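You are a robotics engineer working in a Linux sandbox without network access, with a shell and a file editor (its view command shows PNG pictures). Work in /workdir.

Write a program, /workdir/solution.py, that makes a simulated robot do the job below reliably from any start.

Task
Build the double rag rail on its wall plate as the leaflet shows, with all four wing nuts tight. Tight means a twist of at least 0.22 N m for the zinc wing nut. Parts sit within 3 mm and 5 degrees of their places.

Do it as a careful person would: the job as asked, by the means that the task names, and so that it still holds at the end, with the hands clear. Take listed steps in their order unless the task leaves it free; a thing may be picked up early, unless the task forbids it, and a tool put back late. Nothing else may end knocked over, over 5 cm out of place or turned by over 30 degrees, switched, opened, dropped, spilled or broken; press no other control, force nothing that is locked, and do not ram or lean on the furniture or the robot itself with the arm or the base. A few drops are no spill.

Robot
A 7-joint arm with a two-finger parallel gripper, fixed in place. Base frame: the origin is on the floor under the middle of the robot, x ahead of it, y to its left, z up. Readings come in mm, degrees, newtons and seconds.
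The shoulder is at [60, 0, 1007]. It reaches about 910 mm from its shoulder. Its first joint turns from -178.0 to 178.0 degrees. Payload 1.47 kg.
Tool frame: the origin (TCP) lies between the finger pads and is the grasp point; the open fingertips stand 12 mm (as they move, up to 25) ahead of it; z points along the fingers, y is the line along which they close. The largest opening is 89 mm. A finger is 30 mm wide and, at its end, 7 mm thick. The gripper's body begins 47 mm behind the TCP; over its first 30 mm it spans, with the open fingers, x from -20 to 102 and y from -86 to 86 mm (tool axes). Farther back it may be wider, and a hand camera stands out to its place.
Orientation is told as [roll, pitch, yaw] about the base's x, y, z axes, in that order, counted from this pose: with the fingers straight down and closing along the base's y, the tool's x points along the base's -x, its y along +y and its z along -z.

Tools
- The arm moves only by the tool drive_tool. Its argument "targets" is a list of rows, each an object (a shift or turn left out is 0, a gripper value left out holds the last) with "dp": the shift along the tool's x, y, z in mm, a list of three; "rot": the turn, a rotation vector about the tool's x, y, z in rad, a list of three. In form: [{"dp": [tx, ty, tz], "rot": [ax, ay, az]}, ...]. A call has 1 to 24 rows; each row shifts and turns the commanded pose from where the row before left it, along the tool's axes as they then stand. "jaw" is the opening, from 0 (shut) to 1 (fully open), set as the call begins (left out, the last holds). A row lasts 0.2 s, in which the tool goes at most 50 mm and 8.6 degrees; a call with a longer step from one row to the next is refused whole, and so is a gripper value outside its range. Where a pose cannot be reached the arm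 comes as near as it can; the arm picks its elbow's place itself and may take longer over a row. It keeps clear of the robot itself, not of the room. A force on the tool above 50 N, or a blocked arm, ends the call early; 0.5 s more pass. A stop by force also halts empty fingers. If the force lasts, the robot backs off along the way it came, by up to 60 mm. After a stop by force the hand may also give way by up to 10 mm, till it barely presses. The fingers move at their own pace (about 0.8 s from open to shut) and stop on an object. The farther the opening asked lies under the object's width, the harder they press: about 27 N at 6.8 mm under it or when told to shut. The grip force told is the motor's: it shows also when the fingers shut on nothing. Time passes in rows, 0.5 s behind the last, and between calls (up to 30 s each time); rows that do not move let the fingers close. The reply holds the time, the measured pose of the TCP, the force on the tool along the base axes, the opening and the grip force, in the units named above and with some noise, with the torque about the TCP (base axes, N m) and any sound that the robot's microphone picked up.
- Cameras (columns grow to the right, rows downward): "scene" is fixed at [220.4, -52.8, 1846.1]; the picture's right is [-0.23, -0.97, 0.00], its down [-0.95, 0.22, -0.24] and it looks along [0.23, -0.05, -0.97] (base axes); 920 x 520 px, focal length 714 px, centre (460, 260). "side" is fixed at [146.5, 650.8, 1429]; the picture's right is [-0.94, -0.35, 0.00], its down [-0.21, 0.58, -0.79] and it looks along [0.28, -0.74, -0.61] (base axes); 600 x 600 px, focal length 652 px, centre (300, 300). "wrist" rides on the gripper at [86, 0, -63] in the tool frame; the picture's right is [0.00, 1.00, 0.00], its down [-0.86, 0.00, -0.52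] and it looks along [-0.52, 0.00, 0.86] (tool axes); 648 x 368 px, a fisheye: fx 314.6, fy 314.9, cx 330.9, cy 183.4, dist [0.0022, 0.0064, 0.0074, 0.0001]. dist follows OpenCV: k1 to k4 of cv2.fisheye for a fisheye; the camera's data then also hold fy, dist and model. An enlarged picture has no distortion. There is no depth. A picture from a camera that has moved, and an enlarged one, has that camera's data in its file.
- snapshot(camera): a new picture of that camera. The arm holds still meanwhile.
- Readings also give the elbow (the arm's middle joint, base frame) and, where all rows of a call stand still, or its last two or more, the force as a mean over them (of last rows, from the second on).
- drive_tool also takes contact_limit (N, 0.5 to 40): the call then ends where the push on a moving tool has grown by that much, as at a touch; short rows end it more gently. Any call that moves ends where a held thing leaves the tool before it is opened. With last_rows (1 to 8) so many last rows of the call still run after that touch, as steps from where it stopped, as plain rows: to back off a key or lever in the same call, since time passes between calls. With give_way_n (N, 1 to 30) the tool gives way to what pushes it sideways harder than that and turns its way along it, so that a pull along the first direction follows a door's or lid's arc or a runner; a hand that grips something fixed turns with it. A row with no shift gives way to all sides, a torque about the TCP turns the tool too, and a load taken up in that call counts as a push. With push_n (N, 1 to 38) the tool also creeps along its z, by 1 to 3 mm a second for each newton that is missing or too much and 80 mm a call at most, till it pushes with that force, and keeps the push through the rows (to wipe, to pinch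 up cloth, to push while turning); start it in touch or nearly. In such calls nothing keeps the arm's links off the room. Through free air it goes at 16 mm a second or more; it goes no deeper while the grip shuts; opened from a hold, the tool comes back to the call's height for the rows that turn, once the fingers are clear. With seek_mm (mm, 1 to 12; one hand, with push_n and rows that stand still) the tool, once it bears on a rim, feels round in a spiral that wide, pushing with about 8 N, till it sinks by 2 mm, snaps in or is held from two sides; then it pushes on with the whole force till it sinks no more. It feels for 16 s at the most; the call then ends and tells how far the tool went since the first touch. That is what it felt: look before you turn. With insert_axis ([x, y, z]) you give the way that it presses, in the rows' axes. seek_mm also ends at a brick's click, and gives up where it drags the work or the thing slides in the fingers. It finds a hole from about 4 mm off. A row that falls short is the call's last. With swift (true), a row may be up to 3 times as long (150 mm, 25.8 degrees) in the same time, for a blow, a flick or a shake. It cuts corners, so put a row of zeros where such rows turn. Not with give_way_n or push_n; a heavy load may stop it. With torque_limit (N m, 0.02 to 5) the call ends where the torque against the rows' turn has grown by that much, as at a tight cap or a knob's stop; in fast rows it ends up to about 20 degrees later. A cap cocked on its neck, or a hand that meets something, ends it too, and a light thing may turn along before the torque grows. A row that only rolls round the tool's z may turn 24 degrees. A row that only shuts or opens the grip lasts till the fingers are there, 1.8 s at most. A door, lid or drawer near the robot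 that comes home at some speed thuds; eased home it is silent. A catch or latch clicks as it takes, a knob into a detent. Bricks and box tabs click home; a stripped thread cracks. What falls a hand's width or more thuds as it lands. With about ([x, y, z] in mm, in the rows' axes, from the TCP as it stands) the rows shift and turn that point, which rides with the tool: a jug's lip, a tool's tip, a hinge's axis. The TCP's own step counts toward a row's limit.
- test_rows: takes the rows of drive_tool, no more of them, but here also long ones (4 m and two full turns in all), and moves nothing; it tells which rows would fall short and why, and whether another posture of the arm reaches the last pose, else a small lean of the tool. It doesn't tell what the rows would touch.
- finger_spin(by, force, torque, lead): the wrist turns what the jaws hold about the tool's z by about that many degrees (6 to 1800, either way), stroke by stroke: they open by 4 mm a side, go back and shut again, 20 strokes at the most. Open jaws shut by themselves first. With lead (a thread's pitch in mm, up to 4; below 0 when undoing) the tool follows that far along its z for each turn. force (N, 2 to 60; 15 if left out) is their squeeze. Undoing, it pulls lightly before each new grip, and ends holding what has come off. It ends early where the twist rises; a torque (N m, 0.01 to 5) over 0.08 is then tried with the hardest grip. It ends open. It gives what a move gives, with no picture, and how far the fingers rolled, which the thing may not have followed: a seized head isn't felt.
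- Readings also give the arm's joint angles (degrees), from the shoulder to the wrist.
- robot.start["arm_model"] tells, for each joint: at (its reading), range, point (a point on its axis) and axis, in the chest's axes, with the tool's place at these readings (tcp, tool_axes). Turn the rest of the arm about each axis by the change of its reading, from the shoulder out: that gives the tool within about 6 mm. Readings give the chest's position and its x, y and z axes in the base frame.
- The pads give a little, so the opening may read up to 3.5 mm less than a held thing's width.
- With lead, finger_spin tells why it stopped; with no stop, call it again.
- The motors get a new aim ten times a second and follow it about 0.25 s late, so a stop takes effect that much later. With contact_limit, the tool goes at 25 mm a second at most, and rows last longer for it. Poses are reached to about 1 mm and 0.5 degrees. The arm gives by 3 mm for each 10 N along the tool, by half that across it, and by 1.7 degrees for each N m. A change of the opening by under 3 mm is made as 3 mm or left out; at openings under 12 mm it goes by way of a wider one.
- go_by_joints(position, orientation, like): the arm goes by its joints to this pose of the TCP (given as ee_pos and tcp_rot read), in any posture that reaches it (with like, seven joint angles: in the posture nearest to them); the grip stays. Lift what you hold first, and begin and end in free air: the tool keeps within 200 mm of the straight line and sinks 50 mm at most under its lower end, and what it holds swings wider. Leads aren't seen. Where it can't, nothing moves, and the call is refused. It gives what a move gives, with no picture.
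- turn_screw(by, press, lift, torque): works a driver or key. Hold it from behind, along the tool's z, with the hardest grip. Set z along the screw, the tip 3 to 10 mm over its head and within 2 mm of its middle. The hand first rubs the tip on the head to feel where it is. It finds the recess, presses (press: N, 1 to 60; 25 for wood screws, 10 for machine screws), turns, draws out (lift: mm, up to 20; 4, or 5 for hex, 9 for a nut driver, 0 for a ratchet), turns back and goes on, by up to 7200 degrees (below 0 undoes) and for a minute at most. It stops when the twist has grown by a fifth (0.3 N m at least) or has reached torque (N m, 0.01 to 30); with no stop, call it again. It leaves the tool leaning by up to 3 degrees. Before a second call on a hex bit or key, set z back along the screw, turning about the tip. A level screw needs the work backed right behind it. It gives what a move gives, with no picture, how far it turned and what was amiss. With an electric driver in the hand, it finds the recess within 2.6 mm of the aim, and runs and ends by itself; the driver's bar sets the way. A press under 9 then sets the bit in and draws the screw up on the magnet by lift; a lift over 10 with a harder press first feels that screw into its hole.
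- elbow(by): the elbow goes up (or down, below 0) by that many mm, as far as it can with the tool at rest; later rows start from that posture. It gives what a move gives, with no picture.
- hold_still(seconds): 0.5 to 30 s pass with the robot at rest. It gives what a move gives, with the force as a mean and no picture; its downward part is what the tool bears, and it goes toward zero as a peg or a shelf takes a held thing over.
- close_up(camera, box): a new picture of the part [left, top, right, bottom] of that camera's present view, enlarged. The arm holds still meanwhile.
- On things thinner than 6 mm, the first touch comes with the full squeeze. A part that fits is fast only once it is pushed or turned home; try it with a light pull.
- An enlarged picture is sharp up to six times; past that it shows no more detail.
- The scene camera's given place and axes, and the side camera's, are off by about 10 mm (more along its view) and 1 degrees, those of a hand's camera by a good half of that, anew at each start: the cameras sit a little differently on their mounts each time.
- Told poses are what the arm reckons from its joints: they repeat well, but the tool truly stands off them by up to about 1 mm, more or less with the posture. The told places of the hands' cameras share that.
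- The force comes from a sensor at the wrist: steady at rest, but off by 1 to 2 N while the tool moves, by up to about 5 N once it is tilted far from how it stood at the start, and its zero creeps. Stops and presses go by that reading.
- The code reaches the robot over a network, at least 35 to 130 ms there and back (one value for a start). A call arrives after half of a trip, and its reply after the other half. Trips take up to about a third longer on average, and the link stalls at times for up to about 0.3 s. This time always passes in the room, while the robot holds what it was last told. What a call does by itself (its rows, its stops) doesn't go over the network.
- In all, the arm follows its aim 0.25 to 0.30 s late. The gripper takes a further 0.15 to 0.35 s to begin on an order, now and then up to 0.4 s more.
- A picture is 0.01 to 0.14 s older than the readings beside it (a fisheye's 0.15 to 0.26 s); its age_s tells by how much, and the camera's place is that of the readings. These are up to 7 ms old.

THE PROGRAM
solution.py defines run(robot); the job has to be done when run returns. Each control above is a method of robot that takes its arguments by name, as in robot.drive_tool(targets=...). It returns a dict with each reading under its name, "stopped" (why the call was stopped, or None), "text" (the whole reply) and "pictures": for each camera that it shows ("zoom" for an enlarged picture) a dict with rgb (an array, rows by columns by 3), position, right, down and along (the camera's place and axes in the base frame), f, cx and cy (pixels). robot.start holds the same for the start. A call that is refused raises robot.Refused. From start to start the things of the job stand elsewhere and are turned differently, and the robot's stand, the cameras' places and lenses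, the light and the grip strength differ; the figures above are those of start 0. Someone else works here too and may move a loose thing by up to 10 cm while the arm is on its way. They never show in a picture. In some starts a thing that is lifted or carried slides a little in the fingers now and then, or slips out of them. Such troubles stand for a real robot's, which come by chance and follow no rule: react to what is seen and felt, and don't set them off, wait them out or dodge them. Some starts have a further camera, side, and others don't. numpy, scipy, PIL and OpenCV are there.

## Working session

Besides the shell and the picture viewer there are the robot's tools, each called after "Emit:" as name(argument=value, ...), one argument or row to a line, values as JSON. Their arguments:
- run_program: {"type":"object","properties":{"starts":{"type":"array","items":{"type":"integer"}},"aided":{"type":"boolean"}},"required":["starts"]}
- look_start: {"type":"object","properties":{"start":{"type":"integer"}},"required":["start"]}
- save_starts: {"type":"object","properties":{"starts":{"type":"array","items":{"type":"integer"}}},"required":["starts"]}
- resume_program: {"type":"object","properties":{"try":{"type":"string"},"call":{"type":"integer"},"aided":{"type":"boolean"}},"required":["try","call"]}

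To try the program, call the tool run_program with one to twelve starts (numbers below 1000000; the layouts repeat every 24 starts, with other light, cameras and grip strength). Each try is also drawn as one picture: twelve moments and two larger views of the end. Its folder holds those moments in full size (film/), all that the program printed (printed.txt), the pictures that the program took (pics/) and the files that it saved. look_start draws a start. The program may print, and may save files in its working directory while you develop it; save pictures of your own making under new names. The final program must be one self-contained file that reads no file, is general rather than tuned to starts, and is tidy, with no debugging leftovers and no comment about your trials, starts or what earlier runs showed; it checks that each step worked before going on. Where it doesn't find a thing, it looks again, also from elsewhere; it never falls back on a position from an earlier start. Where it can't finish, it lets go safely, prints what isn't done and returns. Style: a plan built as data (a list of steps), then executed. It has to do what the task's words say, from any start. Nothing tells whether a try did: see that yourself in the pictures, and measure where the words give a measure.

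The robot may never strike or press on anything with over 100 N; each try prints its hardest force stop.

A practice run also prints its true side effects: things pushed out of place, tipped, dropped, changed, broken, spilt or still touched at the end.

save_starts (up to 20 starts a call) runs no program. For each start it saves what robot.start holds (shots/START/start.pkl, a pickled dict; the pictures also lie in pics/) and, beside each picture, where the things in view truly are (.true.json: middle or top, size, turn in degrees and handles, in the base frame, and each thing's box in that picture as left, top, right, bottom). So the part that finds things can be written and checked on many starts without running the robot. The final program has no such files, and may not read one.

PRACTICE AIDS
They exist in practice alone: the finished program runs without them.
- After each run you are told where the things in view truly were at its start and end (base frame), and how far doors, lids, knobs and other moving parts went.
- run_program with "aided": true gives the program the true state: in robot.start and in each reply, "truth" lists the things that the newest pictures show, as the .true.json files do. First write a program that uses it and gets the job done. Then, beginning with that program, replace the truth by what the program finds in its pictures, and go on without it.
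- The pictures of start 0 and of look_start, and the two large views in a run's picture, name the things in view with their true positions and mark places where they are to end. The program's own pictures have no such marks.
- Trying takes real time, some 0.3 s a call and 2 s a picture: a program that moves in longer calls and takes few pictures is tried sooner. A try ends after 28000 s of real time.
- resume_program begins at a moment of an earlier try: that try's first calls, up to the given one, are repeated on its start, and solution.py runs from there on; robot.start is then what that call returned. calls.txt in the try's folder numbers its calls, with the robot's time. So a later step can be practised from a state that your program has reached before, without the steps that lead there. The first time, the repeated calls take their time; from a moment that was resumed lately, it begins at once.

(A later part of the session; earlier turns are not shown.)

```bash
cd /workdir/src; cat 60_scene.py 70_work.py 72_find.py
```

```text
# ---------------------------------------------------------------------------
# What is known of the table
# ---------------------------------------------------------------------------

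NEAR, WIDE = 14.0, 38.0     # how far round a spot a part is sought, at first and then


@dataclass(eq=False)
class Part:
    kind: Kind
    pose: np.ndarray
    built: bool = False

    @property
    def place(self):
        return self.pose[:3, 3]

    @property
    def outline(self):
        return apply(self.pose, corners(self.kind.size))

    @property
    def upright(self):
        up = abs(self.pose[2, 2]) if self.kind.two_sided else self.pose[2, 2]
        return self.kind is BAR or up > (0.9 if self.kind is NUT else 0.75)

    def boxes(self):
        if self.kind is BAR:
            level = levelled(self.pose)
            return [(level, (292, 14, 14))] + [(level @ shift(X * x), (18, 22, 22)) for x in (-CAP_X, CAP_X)]
        return [(self.pose, self.kind.size)]


@dataclass
class Scene:
    board: np.ndarray = None    # middle of the board's top, y away from the robot
    plate: np.ndarray = None    # middle of the plate's underside, y away from the robot
    parts: list = field(default_factory=list)
    lost: list = field(default_factory=list)    # parts gone astray, where they were last known
    chart: Chart = None
    clutter: np.ndarray = None  # on the chart: the height to keep above other things

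    def loose(self, kind):
        return [part for part in self.parts if part.kind is kind and not part.built]

    def built_at(self, kind, spot):
        """The part of this kind that is built in at a spot of the plate, or None."""
        place = apply(self.plate, [*spot, kind.level])
        return next((part for part in self.parts
                     if part.built and part.kind is kind and norm((part.place - place)[:2]) < 15), None)

    def move_plate(self, T):
        for part in self.parts:
            if part.built:
                part.pose = T @ inv(self.plate) @ part.pose
        self.plate = T

    def boxes(self, parts):
        """The board, the plate and these parts as (pose, size)."""
        found = [box for part in parts for box in part.boxes()]
        if self.board is not None:
            found.append((self.board @ shift(-Z * BOARD_SIZE[2] / 2), BOARD_SIZE))
            found += [(self.board @ shift(place), size) for place, size in BOARD_RESTS]
        if self.plate is not None:
            found.append((self.plate @ shift(Z * PLATE_SIZE[2] / 2), PLATE_SIZE))
            for x in (-STUD_X, STUD_X):
                found.append((self.plate @ shift([x, 0, FOOT_TOP / 2]), (55, 115, FOOT_TOP)))
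                found += [(self.plate @ shift([x, y, STUD_TOP / 2]), (8, 8, STUD_TOP)) for y in (-STUD_Y, STUD_Y)]
        return found

    def others(self, part):
        return [other for other in self.parts if other is not part]

    def solids(self, without=None, plate=True):
        """What may hide a thing from the camera."""
        things = [(BOARD, self.board), (PLATE, self.plate if plate else None)]
        things += [(part.kind.shape, part.pose) for part in self.others(without)]
        return [solid for shape, T in things if T is not None for solid in shape.solids_at(T)]

    def over_clutter(self, points):
        if self.clutter is None:
            return points[:, 2] - TABLE_Z
        px = np.clip(self.chart.pixels(points).round().astype(int), 0, np.array(self.chart.shape[::-1]) - 1)
        return points[:, 2] - self.clutter[px[:, 1], px[:, 0]]

    def distance(self, points, parts, far=40.0):
        """How far each point is from the table, the board, the plate or one of these parts, up to far."""
        nearest = np.minimum(self.over_clutter(points), far)
        low, high = points.min(0) - far, points.max(0) + far
        for T, size in self.boxes(parts):
            extent = np.abs(T[:3, :3]) @ size / 2
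            if np.all(T[:3, 3] + extent > low) and np.all(T[:3, 3] - extent < high):
                nearest = np.minimum(nearest, box_distance(points, T, size))
        return nearest

    def room(self, tools, opening, without=None):
        """The room that the hand has to spare at the worst of these poses."""
        points, needed = hand_points(round(opening))
        return min((self.distance(apply(T, points), self.others(without), 25.0) - needed).min() for T in tools)

    def grounded(self, T):
        """The level pose at which a part would come to lie at this place."""
        line = T[:3, 3] * [1, 1, 0] + np.outer(TABLE_Z + np.arange(120), Z)
        free = self.distance(line, [part for part in self.parts if part.built]) > 0
        return pose(flat(T)[:3, :3], line[free.argmax()] + Z * 6)

    def identify(self, colour, spot, views, radius):
        """The part of this colour that the views show best near a level pose, and how well they show it."""
        found = []
        for kind in (kind for kind in KIT if kind.colour == colour):
            guesses = [spot @ attitude for attitude in attitudes(kind, radius > NEAR)]
            if kind is BAR:
                guesses.append(between_caps(spot, views, radius + 10))
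            T, score = search(kind.shape, guesses, views, radius, 20 if kind is NUT or radius > NEAR else 8, FINE)
            afloat = self.distance(apply(T, kind.skin), self.parts).min()
            T = shift(-Z * afloat) @ T if abs(afloat) < 2 else T
            found.append((Part(kind, T), score - 0.03 * np.clip(abs(afloat) - 2.5, 0, 4)))
        return max(found, key=lambda entry: entry[1])


@functools.lru_cache(maxsize=None)
def attitudes(kind, anyhow):
    """Ways in which a loose part may lie, to start fits from."""
    if kind is NUT:
        return [turn(Z * yaw) @ turn(X * tilt) @ turn(Z * spin) for tilt in range(0, 181, 20)
                for yaw in np.linspace(0, 360, max(1, round(18 * math.sin(math.radians(tilt)))), endpoint=False)
                for spin in range(0, 180, 20)]
    if kind is BAR:
        return [turn([0, pitch, yaw]) for pitch in (range(-18, 19, 2) if anyhow else (0, -2, 2))
                for yaw in (np.arange(-9, 9.1, 1.5) if anyhow else (0, -1.5, 1.5))]
    rolls = (0, -22, 22, 90) + (() if kind.two_sided else (-90, 180)) + ((-45, 45) if anyhow else ())
    yaws, pitches = (range(-24, 25, 8), range(-45, 46, 9)) if anyhow else ((0,), (0, -9, 9))
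    return [turn(Z * yaw) @ turn(Y * pitch) @ turn(X * roll) for yaw in yaws for pitch in pitches for roll in rolls]


def between_caps(spot, views, radius):
    """A bar's pose from its two caps, each sought on its own."""
    a, b = (apply(sighted(CAP, spot @ turn(Z * yaw), views, radius)[1], X * CAP_X) for yaw in (0, 180))
    return levelled(pose(np.column_stack([unit(a - b), Y, Z]), (a + b) / 2))


def levelled(T):
    """The pose rolled about its x axis till its y axis is level."""
    return frame(T[:3, 3], Z - T[2, 0] * T[:3, 0], T[:3, 0])


def flat(T):
    return shift(T[:3, 3]) @ turn(Z * heading(T[:3, 0]))


def facing_away(T):
    """A pose that is the same turned by half a turn, with its y away from the robot."""
    return T if np.dot(T[:2, 1], T[:2, 3]) > 0 else T @ turn(Z * 180)


# ---------------------------------------------------------------------------
# Getting about
# ---------------------------------------------------------------------------

TRAVEL_Z = BOARD_Z + 103.0      # nothing of the hand or its load travels lower
LOOK_DISTANCE = 220.0


class Mover:
    def __init__(self, robot):
        self.arm = Arm(robot)
        self.eye = Eye(self.arm)
        self.scene = Scene()
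        self.held = None        # the part in the hand
        self.grip = None        # its pose in the tool's frame
        self.tried = []         # holds that were tried for the step at hand and came to nothing
        self.tile_offsets = itertools.cycle([(0, 0, 0), (-40, -45, 0), (40, 40, 0)])

    def lifted(self, T):
        """The pose, raised as far as it takes to travel safely."""
        points = np.vstack([hand_points(round(self.arm.opening))[0]]
                           + ([apply(self.grip, corners(self.held.kind.size))] if self.held else []))
        points = apply(T, points)
        return shift(Z * max(0, TRAVEL_Z - points[:, 2].min(), 15 - self.scene.over_clutter(points).min())) @ T

    def aloft(self, T):
        """The pose lifted, and drawn in a little where it would else be out of reach."""
        high = self.lifted(T)
        excess = np.clip(self.arm.span(high) - 636, 0, 0.3 * (high[2, 3] - T[2, 3]))
        return shift(-excess * bearing(self.radial(T[:3, 3]))) @ high

    def rise(self, least=0.0):
        """Lifts the hand clear of everything on the board."""
        self.arm.line(self.aloft(shift(Z * least) @ self.arm.aim))

    def route(self, goal):
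        """Up, round and down."""
        start = self.arm.aim
        high = self.aloft(start)
        marks = [start, high] + [self.lifted(T) for T in self.arm.swing(high, self.aloft(goal))] + [goal]
        legs = [straight(a, b, 45.0, 8.4) for a, b in zip(marks, marks[1:]) if not np.allclose(a, b)]
        return sum(legs, []) or [goal]

    def mend_posture(self):
        arm = self.arm
        if arm.twisted:
            LOG("twisted", str(arm.reply["joint angles"]), 0, arm.pose)
            _, angle, *_, spin = arm.polar(arm.aim)
            arm.drive(self.route(arm.from_polar([480, angle, TABLE_Z + 380, 0, 0, spin])))
            if arm.pose[2, 3] > TABLE_Z + 300:
                arm.untwist()
            LOG("untwisted", str(arm.reply["joint angles"]), 0, arm.pose)

    def travel(self, goal):
        self.mend_posture()
        if not self.arm.drive(self.route(goal)):
            raise Setback(f"the arm did not get through: {self.arm.reply['stopped'] or 'out of reach'}")
        self.arm.raise_elbow()

    def can_reach(self, goal, *then):
        self.mend_posture()
        return self.arm.reaches(self.route(goal) + list(then))

    def travel_to_one_of(self, goals):
        for goal in itertools.islice((T for T in goals if self.arm.strain(T) < 1.2), 12):
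            if self.can_reach(goal):
                return self.travel(goal)
        raise Setback("no place to look from is in reach")

    def go_and_face(self, point, camera_heading, distance=LOOK_DISTANCE, tip=0.0):
        """Brings the camera before a point, if it can with this heading and the tool tipped so far toward it."""
        out = bearing(self.radial(point))
        options = []
        for swerve, outward, back in itertools.product((0, 20, -20, 45, -45, 90, -90, 180), (0, 15, 30, -15), (0, 40)):
            angle = camera_heading + swerve
            lean = np.cross(bearing(angle), Z) * tip + np.cross(out, Z) * outward
            T = self.eye.station(point, distance + back, angle, lean)
            high = self.lifted(T)
            cost = abs(swerve) / 60 + abs(outward) / 30 + back / 60 + 3 * self.arm.strain(high)
            options.append((cost + (high[2, 3] - T[2, 3]) / 15, high))
        self.travel_to_one_of(cheapest(options))

    def radial(self, point):
        return heading(point - self.arm.shoulder)

    def look_at(self, points, pad, part=None, plate=True):
        return self.eye.look(points, pad, self.scene.solids(part, plate))


def cheapest(options):
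    """The options of (cost, option) pairs, the cheapest first."""
    return [option for _, option in sorted(options, key=lambda pair: pair[0])]


# ---------------------------------------------------------------------------
# Finding the board, the plate and the parts
# ---------------------------------------------------------------------------

GOOD_FIT, FAIR_FIT = 0.42, 0.31


class Finder(Mover):
    def get_bearings(self):
        """Finds the board and the plate, and learns from the plate how the camera sits on the hand."""
        for angle in (10, -20, 40):
            point = self.arm.shoulder * [1, 1, 0] + bearing(angle) * 400 + Z * BOARD_Z
            self.travel_to_one_of(self.eye.overhead(point, height, angle) for height in (520, 470))
            score, board = find_board(self.eye.look(point, 700), self.arm.shoulder)
            if score > 0.55:
                break
        else:
            raise Setback("the board is not to be seen")
        board = facing_away(board)
        views = self.tiles(board)
        survey = Survey(views, board)
        self.scene.chart, self.scene.clutter = survey.chart, survey.clutter()
        self.scene.plate = self.calibrate(facing_away(survey.plate()))
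        for view in views:
            view.camera = view.tool @ self.eye.mount
        guesses = [board @ shift([x, y, 0]) @ turn(Z * yaw)
                   for x in (-27, -9, 9, 27) for y in (-12, 12) for yaw in (-2, 0, 2)]
        self.scene.board, _ = search(BOARD, guesses, views, 0, len(guesses), (14, 9, 6, 4, 2.5, 1.5),
                                     slack=(60, 60, 0.01, 0.01, 0.01, 10))
        self.take_stock(views)
        if len(self.scene.parts) < sum(KIT.values()):
            self.take_stock(self.tiles(self.scene.board))

    def tiles(self, board):
        """Views straight down on the board, from end to end, and each time from other places."""
        views, away, offset = [], heading(board[:3, 1]), next(self.tile_offsets)
        for x in (-345, -115, 115, 345):
            point = apply(board, np.add([x, 10, 0], offset))
            self.travel_to_one_of(self.eye.overhead(point, height, away + swerve)
                                  for height in (450, 390) for swerve in (0, 25, -25))
            views.append(self.eye.look(point, 270))
        return views

    def calibrate(self, plate):
        side = min((-1, 1), key=lambda s: norm(apply(plate, X * s * STUD_X) - self.arm.shoulder))
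        foot = shift([side * STUD_X, 0, 45])
        sightings = []
        for angle, tip in ((0, 28), (-100, 0), (-90, 28), (0, 0), (90, 28), (100, 0)):
            point = (plate @ foot)[:3, 3]
            self.go_and_face(point, heading(plate[:3, 1]) + angle, 215, tip)
            view = self.eye.look(point, 85)
            guesses = [T @ turn(Z * yaw, foot[:3, 3]) for T in along_sight(plate, view, range(-48, 49, 6))
                       for yaw in (-2.5, 0, 2.5)]
            seen, score = search(PLATE, guesses, [view], 35, 10)
            if score > 0.55:
                sightings.append((view.tool, inv(view.camera) @ seen))
        while len(sightings) >= 4:
            plate, misses = self.eye.calibrate(sightings, apply(foot, corners((55, 100, 60))))
            if misses.max() < 0.8:
                return plate
            del sightings[misses.argmax()]
        raise Setback("the wall plate is not to be seen clearly")

    def take_stock(self, views):
        """Finds the loose parts: spots on the tiles, each looked at closely unless it is known already."""
        scene = self.scene
        survey = Survey(views, scene.board)
        scene.chart, scene.clutter = survey.chart, survey.clutter()
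        known = [part for part in scene.parts if not part.built]
        scene.parts = [part for part in scene.parts if part.built]
        for x in (-STUD_X, STUD_X):
            survey.strike(apply(scene.plate @ shift([x, 0, 52]), corners((56, 116, 66))), views)
        for part in scene.parts:
            survey.strike(part.outline, views)
        for colour in dict.fromkeys(kind.colour for kind in KIT):
            alike = [part for part in known if part.kind.colour == colour]
            missing = (sum(count for kind, count in KIT.items() if kind.colour == colour)
                       - sum(part.kind.colour == colour for part in scene.parts))
            found = self.confirm(colour, [scene.grounded(T) for T in survey.spots(colour, missing + 4)], alike)
            new = (part for part in found if all(norm(part.place - other.place) > 8 for other in scene.parts))
            for part in itertools.islice(new, max(missing, 0)):
                scene.parts.append(part)
                survey.strike(part.outline, views)
        if len(scene.parts) == sum(KIT.values()):
            del scene.lost[:-1]

    def confirm(self, colour, spots, known):
        """Yields the parts of a colour that lie at the spots or where parts were known.

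        Should that not be enough, it looks more widely there and where parts were lost; doubtful parts come last.
        """
        leads, doubtful = [], []
        for spot in spots + [flat(part.pose) for part in known]:
            same = [part for part in known if 0 < norm((part.place - spot[:3, 3])[:2]) < 10]
            part, score = (same[0], 1.0) if same else self.examine(colour, spot, NEAR)
            if score > GOOD_FIT:
                yield part
            else:
                leads.append((-score, spot))
                doubtful += [(-score, part)] * int(score > FAIR_FIT)
        for part in (part for part in self.scene.lost if part.kind.colour == colour):
            leads += [(-FAIR_FIT, self.scene.grounded(part.pose)), (-FAIR_FIT, flat(part.pose))]
        for spot in cheapest(leads):
            part, score = self.examine(colour, spot, WIDE)
            if score > GOOD_FIT:
                yield part
            doubtful += [(-score, part)] * int(score > FAIR_FIT)
        yield from cheapest(doubtful)

    def examine(self, colour, spot, radius):
        """Looks from two sides at where a part of this colour seems to lie; returns the best fit and its score."""
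        point, radial = spot[:3, 3], self.radial(spot[:3, 3])
        size = next(kind.size for kind in KIT if kind.colour == colour)
        lengthwise = radial + wrap(2 * (heading(spot[:3, 0]) - radial)) / 2
        across = lengthwise - math.copysign(75, lengthwise - radial)
        stations = {"small": ((radial - 35, LOOK_DISTANCE, 20), (radial + 45, LOOK_DISTANCE, 0)),
                    "capped": ((lengthwise, 300, 25), (across, 300, 0))
                    }.get(colour, ((lengthwise, LOOK_DISTANCE, 15), (across, LOOK_DISTANCE, 0)))
        views = []
        for station in stations:
            self.go_and_face(point, *station)
            views.append(self.look_at(apply(spot, corners(size)), radius + 1))
        part, score = self.scene.identify(colour, spot, views, radius)
        LOG("examine", part.kind.name, score, part.pose, views, part.kind.shape)
        return part, score

    def find_again(self, part):
        """Looks anew at a part that may have moved a little."""
        self.scene.parts.remove(part)
        for radius in (NEAR, WIDE):
            found, score = self.examine(part.kind.colour, flat(part.pose), radius)
            if score > FAIR_FIT and found.kind is part.kind:
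                self.scene.parts.append(found)
                return found
        raise Setback(f"the {part.kind.name} is not where it was")

    def sight_plate(self, side):
        """Measures the plate afresh by one of its feet, from where the hand is; tells whether it was seen."""
        foot = apply(self.scene.plate @ shift([side * STUD_X, 0, 52]), corners((55, 115, 66)))
        view = self.look_at(foot, 5, plate=False)
        if self.held:
            view.solids += self.held.kind.shape.solids_at(view.tool @ self.grip)
        slack = (10, 10, 0.5, 0.15, 0.15, 3)
        T, score = max(fit(PLATE, self.scene.plate, [view], FINE[1:], slack),
                       search(PLATE, [self.scene.plate], [view], 12, slack=slack), key=lambda found: found[1])
        LOG("plate", "", score, T, [view], PLATE, self.scene.plate)
        if score > 0.5:
            self.scene.move_plate(T)
        return score > 0.5

    def find_plate_again(self, views):
        """Looks for the plate where it was, and then where the tiles show it."""
        known = self.scene.plate
        shown = shift(Z * (known[2, 3] - BOARD_Z)) @ Survey(views, self.scene.board).plate()
        shown = shown if np.dot(shown[:3, 0], known[:3, 0]) > 0 else shown @ turn(Z * 180)
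        for guess, side in itertools.product((known, shown), (-1, 1)):
            self.scene.move_plate(guess)
            self.go_and_face(apply(guess, [side * STUD_X, 0, 45]), heading(guess[:3, 1]), 215, 15)
            if self.sight_plate(side):
                return
        self.scene.move_plate(known)
        raise Setback("the wall plate is not to be seen clearly")
```

```bash
cd /workdir/src; cat 75_grasp.py 77_handle.py
```

```text
# ---------------------------------------------------------------------------
# Choosing a grasp
# ---------------------------------------------------------------------------

HOVER = 55.0    # from how far the fingers come in
LEANS = [(0, 0), (12, 0), (-12, 0), (0, 12), (0, -12), (24, 0), (-24, 0), (0, 24), (0, -24), (40, 0), (55, 0)]


@dataclass
class Hold:
    """A way to take a part, but for how deep the fingers go and how wide they open."""
    axes: np.ndarray        # of the tool
    centre: np.ndarray      # a point in the middle plane of the pads
    closing: np.ndarray     # the normal of the faces that the pads meet

    def is_like(self, other):
        return norm(self.centre - other.centre) < 7 and np.abs(self.axes - other.axes).max() < 0.14


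@dataclass
class Grasp:
    hold: Hold
    tool: np.ndarray
    opening: float
    width: float
    bite: float


def square_to(closing, down):
    """The tool's axes for closing along one vector and pointing as near along another as can be."""
    down = unit(down - closing * np.dot(down, closing))
    return pose(np.column_stack([np.cross(closing, down), closing, down]))


def long_holds(part):
    """Holds across a block or a bar, with their costs."""
    if part.kind is BAR:
        closing, slides = levelled(part.pose)[:3, 1], (0, -20, 20, -45, 45)
        rolls = {0: 0, -10: 0.1, 10: 0.1, -20: 0.3, 20: 0.3}
    else:
        closing, slides = min(part.pose[:3, 1:3].T, key=lambda axis: abs(axis[2])), (0, -14, 14, -28, 28, -42, 42)
        rolls = {0: 0, -9: 2.0, 9: 2.0, -17: 2.6, 17: 2.6, -25: 3.4, 25: 3.4}
    along = part.pose[:3, 0]
    down = np.cross(along, closing) * -np.sign(np.cross(along, closing)[2])
    for side, pitch, roll, slide in itertools.product((1, -1), (0, -10, 10, -20, 20, -30, 30), rolls, slides):
        axes = square_to(side * closing, down) @ turn(Y * pitch) @ turn(X * roll)
        yield (abs(pitch) / 25 + rolls[roll] + abs(slide) / 50,
               Hold(axes, part.place + along * slide, closing))


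def nut_holds(part):
    """An upright nut is taken by its hub, any other by its wing tips; if need be, anyhow."""
    wings, faces, axis = part.pose[:3, :3].T
    for side, pitch in itertools.product((1, -1), (0, -10, 10, -20, 20, -30, 30, 45)):
        if part.upright:
            yield abs(pitch) / 5, Hold(square_to(side * faces, -axis) @ turn(Y * pitch), part.place, faces)
        elif abs(wings[2]) < 0.75:
            for level, swivel, inset in itertools.product((1, 0.5, 0), (0, -12, 12), (8, 5, 0, -5, -8)):
                closing = unit(wings * [1, 1, 1 - level])
                axes = square_to(side * closing, -Z) @ turn(Y * pitch) @ turn(Z * swivel)
                askew = angle_between(closing, wings)
                if askew < 23 and (level == 1 or abs(wings[2]) > 0.1):
                    yield (abs(pitch) / 15 + abs(swivel) / 12 + askew / 60 + abs(inset) / 20,
                           Hold(axes, part.place + axis * 4.5 + axes[:3, 0] * inset, axes[:3, 1]))
    for angle, (pitch, roll), slide in itertools.product(range(0, 360, 15), LEANS, (0, -9, 9)):
        axes = upright_tool(None, angle) @ turn([roll, pitch, 0])
        askew = min(angle_between(axes[:3, 1], sign * line) for sign in (1, -1) for line in (wings, faces, axis))
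        if askew < 40:
            yield (8 + askew / 15 + (abs(pitch) + abs(roll)) / 20 + abs(slide) / 15,
                   Hold(axes, part.place + axes[:3, 0] * slide, axes[:3, 1]))


def fit_fingers(scene, part, hold):
    """The best grasp of this hold for which the hand has room, and what it falls short of the ideal."""
    skin = (apply(part.pose, part.kind.skin) - hold.centre) @ hold.axes[:3, :3]
    column = skin[np.abs(skin[:, 0]) < 16]
    out = column @ (hold.closing @ hold.axes[:3, :3])
    rim = max(column[side * out > (side * out).max() - 0.35, 2].min() for side in (1, -1))
    for bite in np.arange(part.kind.bite, 2.4 if part.kind is NUT else 3.4, -0.75):
        between = column[column[:, 2] < rim + bite, 1]
        middle, width = (between.max() + between.min()) / 2, np.ptp(between)
        tool = shift(hold.centre) @ hold.axes @ shift([0, middle, rim + bite - tip_reach(width)])
        if scene.room([tool], width, part) < -0.6:
            continue
        for spare in (6.0, 4.0, 2.5) if bite > 5 else (4.0, 2.5):
            way = [tool @ shift(-Z * back) for back in (0, 8, 20, 40, HOVER)]
            if scene.room(way, width + 2 * spare, part) >= 0:
                shortfall = 4 * (1 - bite / part.kind.bite) ** 2 + (6 - spare) / 8
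                return shortfall, Grasp(hold, tool, width + 2 * spare, width, bite)
    return None


def ways_down(kind, grip, width):
    """How a part held like this can be set down on a bare top, as costs and poses of the tool over the spot.

    Right side up is best; it may be let go at some slant, from which it falls to its rest. Else it is
    laid gently on its side, to be taken anew, or stood on its end so that it tips over the right way.
    """
    along, side, up = grip[:3, :3].T
    back = -Z if kind is NUT else unit(along * along[2] - Z)
    rests = [(0, top, 28 if kind is NUT else 40) for top in (up, -up)[:1 + kind.two_sided]]
    rests += [(4.5, unit(top + 0.05 * up), 0) if kind is NUT else (4.5, top, 8) for top in (side, -side)]
    rests += [(9, back, 0)] + [(7, unit(end + 0.25 * up), 0) for end in (along, -along) if kind in (SADDLE, CLAMP)]
    hand, needed = hand_points(round(width + 10))
    for cost, top, most in rests:
        for slant in np.arange(0, min(most, angle_between(top, back)) + 1, 4):
            axes = inv(frame(None, apply(turn(unit(np.cross(top, back)) * slant), top), along))
            underside = apply(axes @ grip, kind.skin)[:, 2].min()
            fall = max(0.0, underside - (hand @ axes[2, :3] - needed).min() + 0.1)
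            if fall < 3.5:
                lift = Z * (fall - underside) - apply(axes, grip[:3, 3]) * [1, 1, 0]
                yield cost + slant / 20 + fall * (1 if cost else 0.3), shift(lift) @ axes


def grasps(scene, arm, part, tried, count=10):
    """The best grasps for a part, by cost; those like a hold that was tried in vain come later."""
    holds = [(cost + 2.5 * strain ** 2 + abs(arm.polar(T)[5]) / 900 + sum(map(hold.is_like, tried)), hold)
             for cost, hold in (nut_holds if part.kind is NUT else long_holds)(part)
             for T in [shift(hold.centre) @ hold.axes @ shift(-Z * 20)]
             for strain in [arm.strain(T)] if strain < 1.15]
    found = []
    for cost, hold in sorted(holds, key=lambda pair: pair[0]):
        if sum(total <= cost for total, _ in found) >= count:
            break
        fitted = fit_fingers(scene, part, hold)
        if fitted:
            shortfall, grasp = fitted
            if not part.upright:
                cost += min((c for c, _ in ways_down(part.kind, inv(grasp.tool) @ part.pose, grasp.width)), default=12)
            found.append((cost + shortfall, grasp))
    return cheapest(found)


# ---------------------------------------------------------------------------
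# Taking parts up and setting them down
# ---------------------------------------------------------------------------

class Handler(Finder):
    def lower(self, goal, slow=6.0, limit=7.0):
        """Moves straight to a pose, the last slow mm gently; returns how far short of it something is in the way."""
        way = unit(goal[:3, 3] - self.arm.aim[:3, 3])
        limit += 5 * norm(goal[:2, 2])      # the force reads less truly when the tool is tilted
        short = math.inf
        while True:
            poses = straight(self.arm.aim, goal, 1.0)
            if len(poses) > slow + 2:
                near = shift(-way * slow) @ goal
                poses = straight(self.arm.aim, near, 3.5) + straight(near, goal, 1.0)
            if self.arm.drive(poses, contact_limit=limit):
                return 0.0
            before, short = short, max(float(np.dot(goal[:3, 3] - self.arm.pose[:3, 3], way)), 0.0)
            if short < 0.8 or short > before - 0.6 or "leant" in self.arm.reply["text"]:
                return short

    def back_off(self, distance):
        self.arm.line(self.arm.aim @ shift(-Z * distance), 10.0)

    def take_one_of(self, parts):
        """Takes up the first of the parts that the hand can get at; tells whether there is one."""
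        for part in parts:
            for grasp in grasps(self.scene, self.arm, part, self.tried)[:25]:
                if self.can_reach(grasp.tool @ shift(-Z * HOVER), grasp.tool):
                    self.tried.append(grasp.hold)
                    self.take(part, grasp)
                    self.sight_held()
                    self.tried.pop()
                    return True
        return False

    def take(self, part, grasp):
        arm = self.arm
        self.scene.parts.remove(part)
        grip = inv(grasp.tool) @ part.pose
        LOG("grasp", f"open {grasp.opening:.0f} width {grasp.width:.0f} bite {grasp.bite} polar {arm.polar(grasp.tool).round()}", 0, grip)
        arm.drive(straight(arm.aim, self.aloft(arm.aim), 30.0), jaw=grasp.opening / FULL_OPENING)
        self.travel(grasp.tool @ shift(-Z * HOVER))
        if part.kind is BAR:
            arm.line(shift(Z * 40) @ arm.aim)
            end = max((-CAP_X, CAP_X), key=lambda x: np.dot(x * part.pose[:3, 0], -grasp.tool[:3, 0]))
            view, slack = self.look_at(apply(part.pose, X * end), 25), (1, 1, 1, 0.3, 0.3, 0.3)
        else:
            view, slack = self.look_at(part.outline, 8), (2, 2, 0.15, 1.5, 1.5, 2)
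        T, score = fit(part.kind.shape, part.pose, [view], FINE[1:], slack)
        LOG("hover", part.kind.name, score, T, [view], part.kind.shape, part.pose)
        if score < FAIR_FIT:
            raise Setback(f"the {part.kind.name} is not where it was")
        if part.kind is not BAR:
            part.pose = T
        tool = shift(T[:3, 3] - apply(grasp.tool, grip[:3, 3])) @ grasp.tool
        arm.line(tool @ shift(-Z * HOVER))
        deeper = 2.0 if grasp.bite < 6 else 0.0     # a shallow grasp feels for what the part lies on
        if self.lower(tool @ shift(Z * deeper), limit=3.5) > deeper + 1.5:
            self.back_off(HOVER)
            raise Setback(f"the fingers met something beside the {part.kind.name}")
        arm.jaws(0)
        LOG("shut", f"width {arm.opening} force {arm.reply['grip_force']} {arm.reply['contact_force']}", 0, inv(arm.pose) @ part.pose)
        if not 0.55 * grasp.width - 3.5 < arm.opening < grasp.width + 4:
            arm.jaws(grasp.opening)
            self.back_off(HOVER)
            raise Setback(f"the fingers missed the {part.kind.name}")
        self.held, self.grip = part, inv(arm.pose) @ part.pose
        if part.kind is BAR:
            along = unit(self.grip[:3, 0] * [1, 0, 1])
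            self.grip = frame(self.grip[:3, 3] * [1, 0, 1], along[2] * along - Z, along)
        arm.line(shift(Z * 12) @ arm.aim, 3.0)
        self.rise()

    def check_grip(self):
        if self.arm.opening < 2.5:
            raise Setback(f"the {self.held.kind.name} slipped out of the fingers")

    def sight_held(self):
        """Measures how the part sits in the hand; tells whether it was seen."""
        kind = self.held.kind
        self.arm.rest()
        self.check_grip()
        if kind is BAR:
            return True
        expected = self.arm.pose @ self.grip
        view = self.eye.look(apply(expected, corners(kind.size)), 6)
        rolls = [expected @ turn(axis * angle) for axis in (X, Y) for angle in (-14, -7, 7, 14)]
        slack = (8, 8, 8, 10, 10, 10)
        T, score = fit(kind.shape, expected, [view], FINE[1:], slack)
        other, better = search(kind.shape, [expected] + rolls, [view], 8, 9, slack=slack)
        if better > score + 0.03:
            T, score = other, better
        LOG("held", kind.name, score, inv(view.tool) @ T, [view], kind.shape, self.grip, T)
        if score > FAIR_FIT:
            self.grip = inv(view.tool) @ T
        return score > FAIR_FIT

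    def let_go(self, spare=5.0, built=False):
        """Opens the fingers and draws them back; the part is noted where it is."""
        part, self.held = self.held, None
        part.pose, part.built = self.arm.pose @ self.grip, built
        self.scene.parts.append(part)
        self.arm.jaws(self.arm.opening + 2 + 2 * spare)
        self.back_off(30)
        return part

    def is_free(self, spot, kind):
        """Whether a level pose is a place on the board with room for a part and for the hand round it."""
        half = np.array([25, 25, 0] if kind is NUT else [kind.size[0] / 2, 20, 0])
        if np.any(np.abs(apply(inv(self.scene.board) @ spot, corners(2 * half))[:, :2]) > BOARD_SIZE[:2] / 2 - 8):
            return False
        space = box_points(Z * 7 - half - [8, 14, 0], Z * 7 + half + [8, 14, 0], 8)
        if kind is NUT:
            space = np.vstack([space] + [spokes(Z, 60) * radius + Z * 55 for radius in (65, 90)])
        return self.scene.distance(apply(spot, space), self.scene.parts).min() > 6.9

    def berths(self):
        """Poses of the tool that set the held part down on a free place of the board, the best and nearest first."""
        arm, kind = self.arm, self.held.kind
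        foot = shift([*arm.shoulder[:2], self.scene.board[2, 3]])

        @functools.lru_cache(maxsize=None)
        def free_spots(reach, yaw):
            spots = (foot @ turn(Z * angle) @ shift(X * reach) for angle in range(-120, 121, 3))
            return [(norm((spot - arm.pose)[:2, 3]) / 400, spot) for spot in spots
                    if self.is_free(spot @ turn(Z * yaw), kind)]

        options = []
        for cost, tool in ways_down(kind, self.grip, arm.opening):
            for reach, yaw in itertools.product(range(300, 626, 25), range(0, 360, 15)):
                turned = turn(Z * yaw) @ tool
                strain = arm.strain(foot @ shift(X * reach) @ turned)
                if strain < 0.8:
                    options += [(cost + 2 * strain + abs(reach - 450) / 400 + far, spot @ turned)
                                for far, spot in free_spots(reach, 0 if kind is NUT else yaw % 180)]
        return cheapest(options)

    def set_down(self):
        """Sets the held part down on a free place of the board, and returns it."""
        roomy = (T for T in self.berths() if self.scene.room(
            [T, T @ shift(-Z * 30), shift(Z * 30) @ T, shift(Z * 70) @ T], self.arm.opening + 10) >= -0.1)
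        for T in itertools.islice(roomy, 40):
            if self.can_reach(shift(Z * 15) @ T, T):
                LOG("berth", str(self.arm.polar(T).round()), 0, T @ self.grip)
                self.travel(shift(Z * 15) @ T)
                LOG("short", "", self.lower(T, limit=4.0), self.arm.pose)
                return self.let_go(3.0)
        raise Setback(f"there is no place to set the {self.held.kind.name} down")

    def shoves(self, part):
        """Ways to push a part to a freer place, as the tool's first pose and its shift; the best come first."""
        scene, others = self.scene, self.scene.others(part)
        skin = apply(part.pose, part.kind.skin[::7])
        floor = skin[:, 2].min()
        slab = skin * [1, 1, 0] + Z * (floor + 7)
        halo = np.vstack([slab + out * radius for out in spokes(Z, 8) for radius in (12, 24)])
        options = []
        for angle, length in itertools.product(range(0, 360, 15), (25, 50, 90, 140)):
            way = bearing(heading(scene.plate[:3, 0]) + angle) * length
            track = np.vstack([slab + way * share for share in np.linspace(0, 1, length // 5)[1:]])
            aside = apply(inv(scene.board), part.place + way)
            if scene.distance(track, others).min() > -1 and aside[1] > 15 - BOARD_SIZE[1] / 2:
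                options.append((np.mean(scene.distance(halo + way, others) < 6) + length / 2000, way))
        hand = hand_points(0)[0]
        for way, (pitch, roll), yaw in itertools.product(cheapest(options), LEANS, range(0, 360, 90)):
            axes = upright_tool(None, heading(way) + yaw) @ turn([roll, pitch, 0])
            points, ahead = apply(axes, hand), unit(way)
            tips = points[points[:, 2] < points[:, 2].min() + 12]
            back = (tips @ ahead).max() - ((skin - part.place) @ ahead).min() + 3
            place = (part.place - tips.mean(0) + ahead * (tips.mean(0) @ ahead - back)) * [1, 1, 0]
            tool = shift(place + Z * (floor + 2.5 - tips[:, 2].min())) @ axes
            ends = [shift(way * share) @ tool for share in np.linspace(0, 1, 2 + int(norm(way) / 12))]
            exits = [T @ shift(-Z * up) for T in (tool, ends[-1]) for up in (10, 25, HOVER)]
            if self.arm.strain(tool) < 1 and scene.room(ends, 0, part) >= 0 and scene.room(exits, 0, part) >= 0:
                yield tool, way

    def shove(self, part):
        """Pushes a part, with the fingers shut, out of a place where it cannot be taken."""
        for tool, way in itertools.islice(self.shoves(part), 12):
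            if self.can_reach(tool @ shift(-Z * HOVER), tool, shift(way) @ tool):
                LOG("shove", str(way), 0, tool)
                self.rise()
                self.arm.jaws(0)
                self.travel(tool @ shift(-Z * HOVER))
                if self.lower(tool, limit=4.0) < 2:
                    part.pose = shift(way - unit(way) * (3 + self.lower(shift(way) @ tool, limit=5.0))) @ part.pose
                self.back_off(HOVER)
                return self.find_again(part)
        raise Setback(f"there is no way to take the {part.kind.name}")

    def free_hand(self):
        """Sets down what the fingers hold, lets go of what they grip, and lifts them clear."""
        arm = self.arm
        arm.rest()
        if self.held and arm.opening >= 2.5:
            self.rise()
            self.sight_held()
            self.scene.parts.remove(self.set_down())
        elif self.held:
            self.scene.lost.append(Part(self.held.kind, arm.pose @ self.grip))
        elif arm.reply["grip_force"] > 5:
            arm.jaws(arm.opening + 10)
        self.held = None
        self.rise(20)

    def recover(self):
        """Frees the hand and looks at the table anew."""
        self.free_hand()
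        if self.scene.board is not None:
            self.arm.jaws(FULL_OPENING)
            views = self.tiles(self.scene.board)
            self.find_plate_again(views)
            self.take_stock(views)

    def stand_clear(self):
        """Leaves the hand empty, open and well above the table."""
        arm = self.arm
        try:
            self.free_hand()
        except (Setback, arm.robot.Refused):
            if self.held:
                self.lower(shift(Z * (TABLE_Z - arm.aim[2, 3])) @ arm.aim, limit=4.0)
                self.let_go()
        self.rise(50)
        arm.jaws(FULL_OPENING)
```

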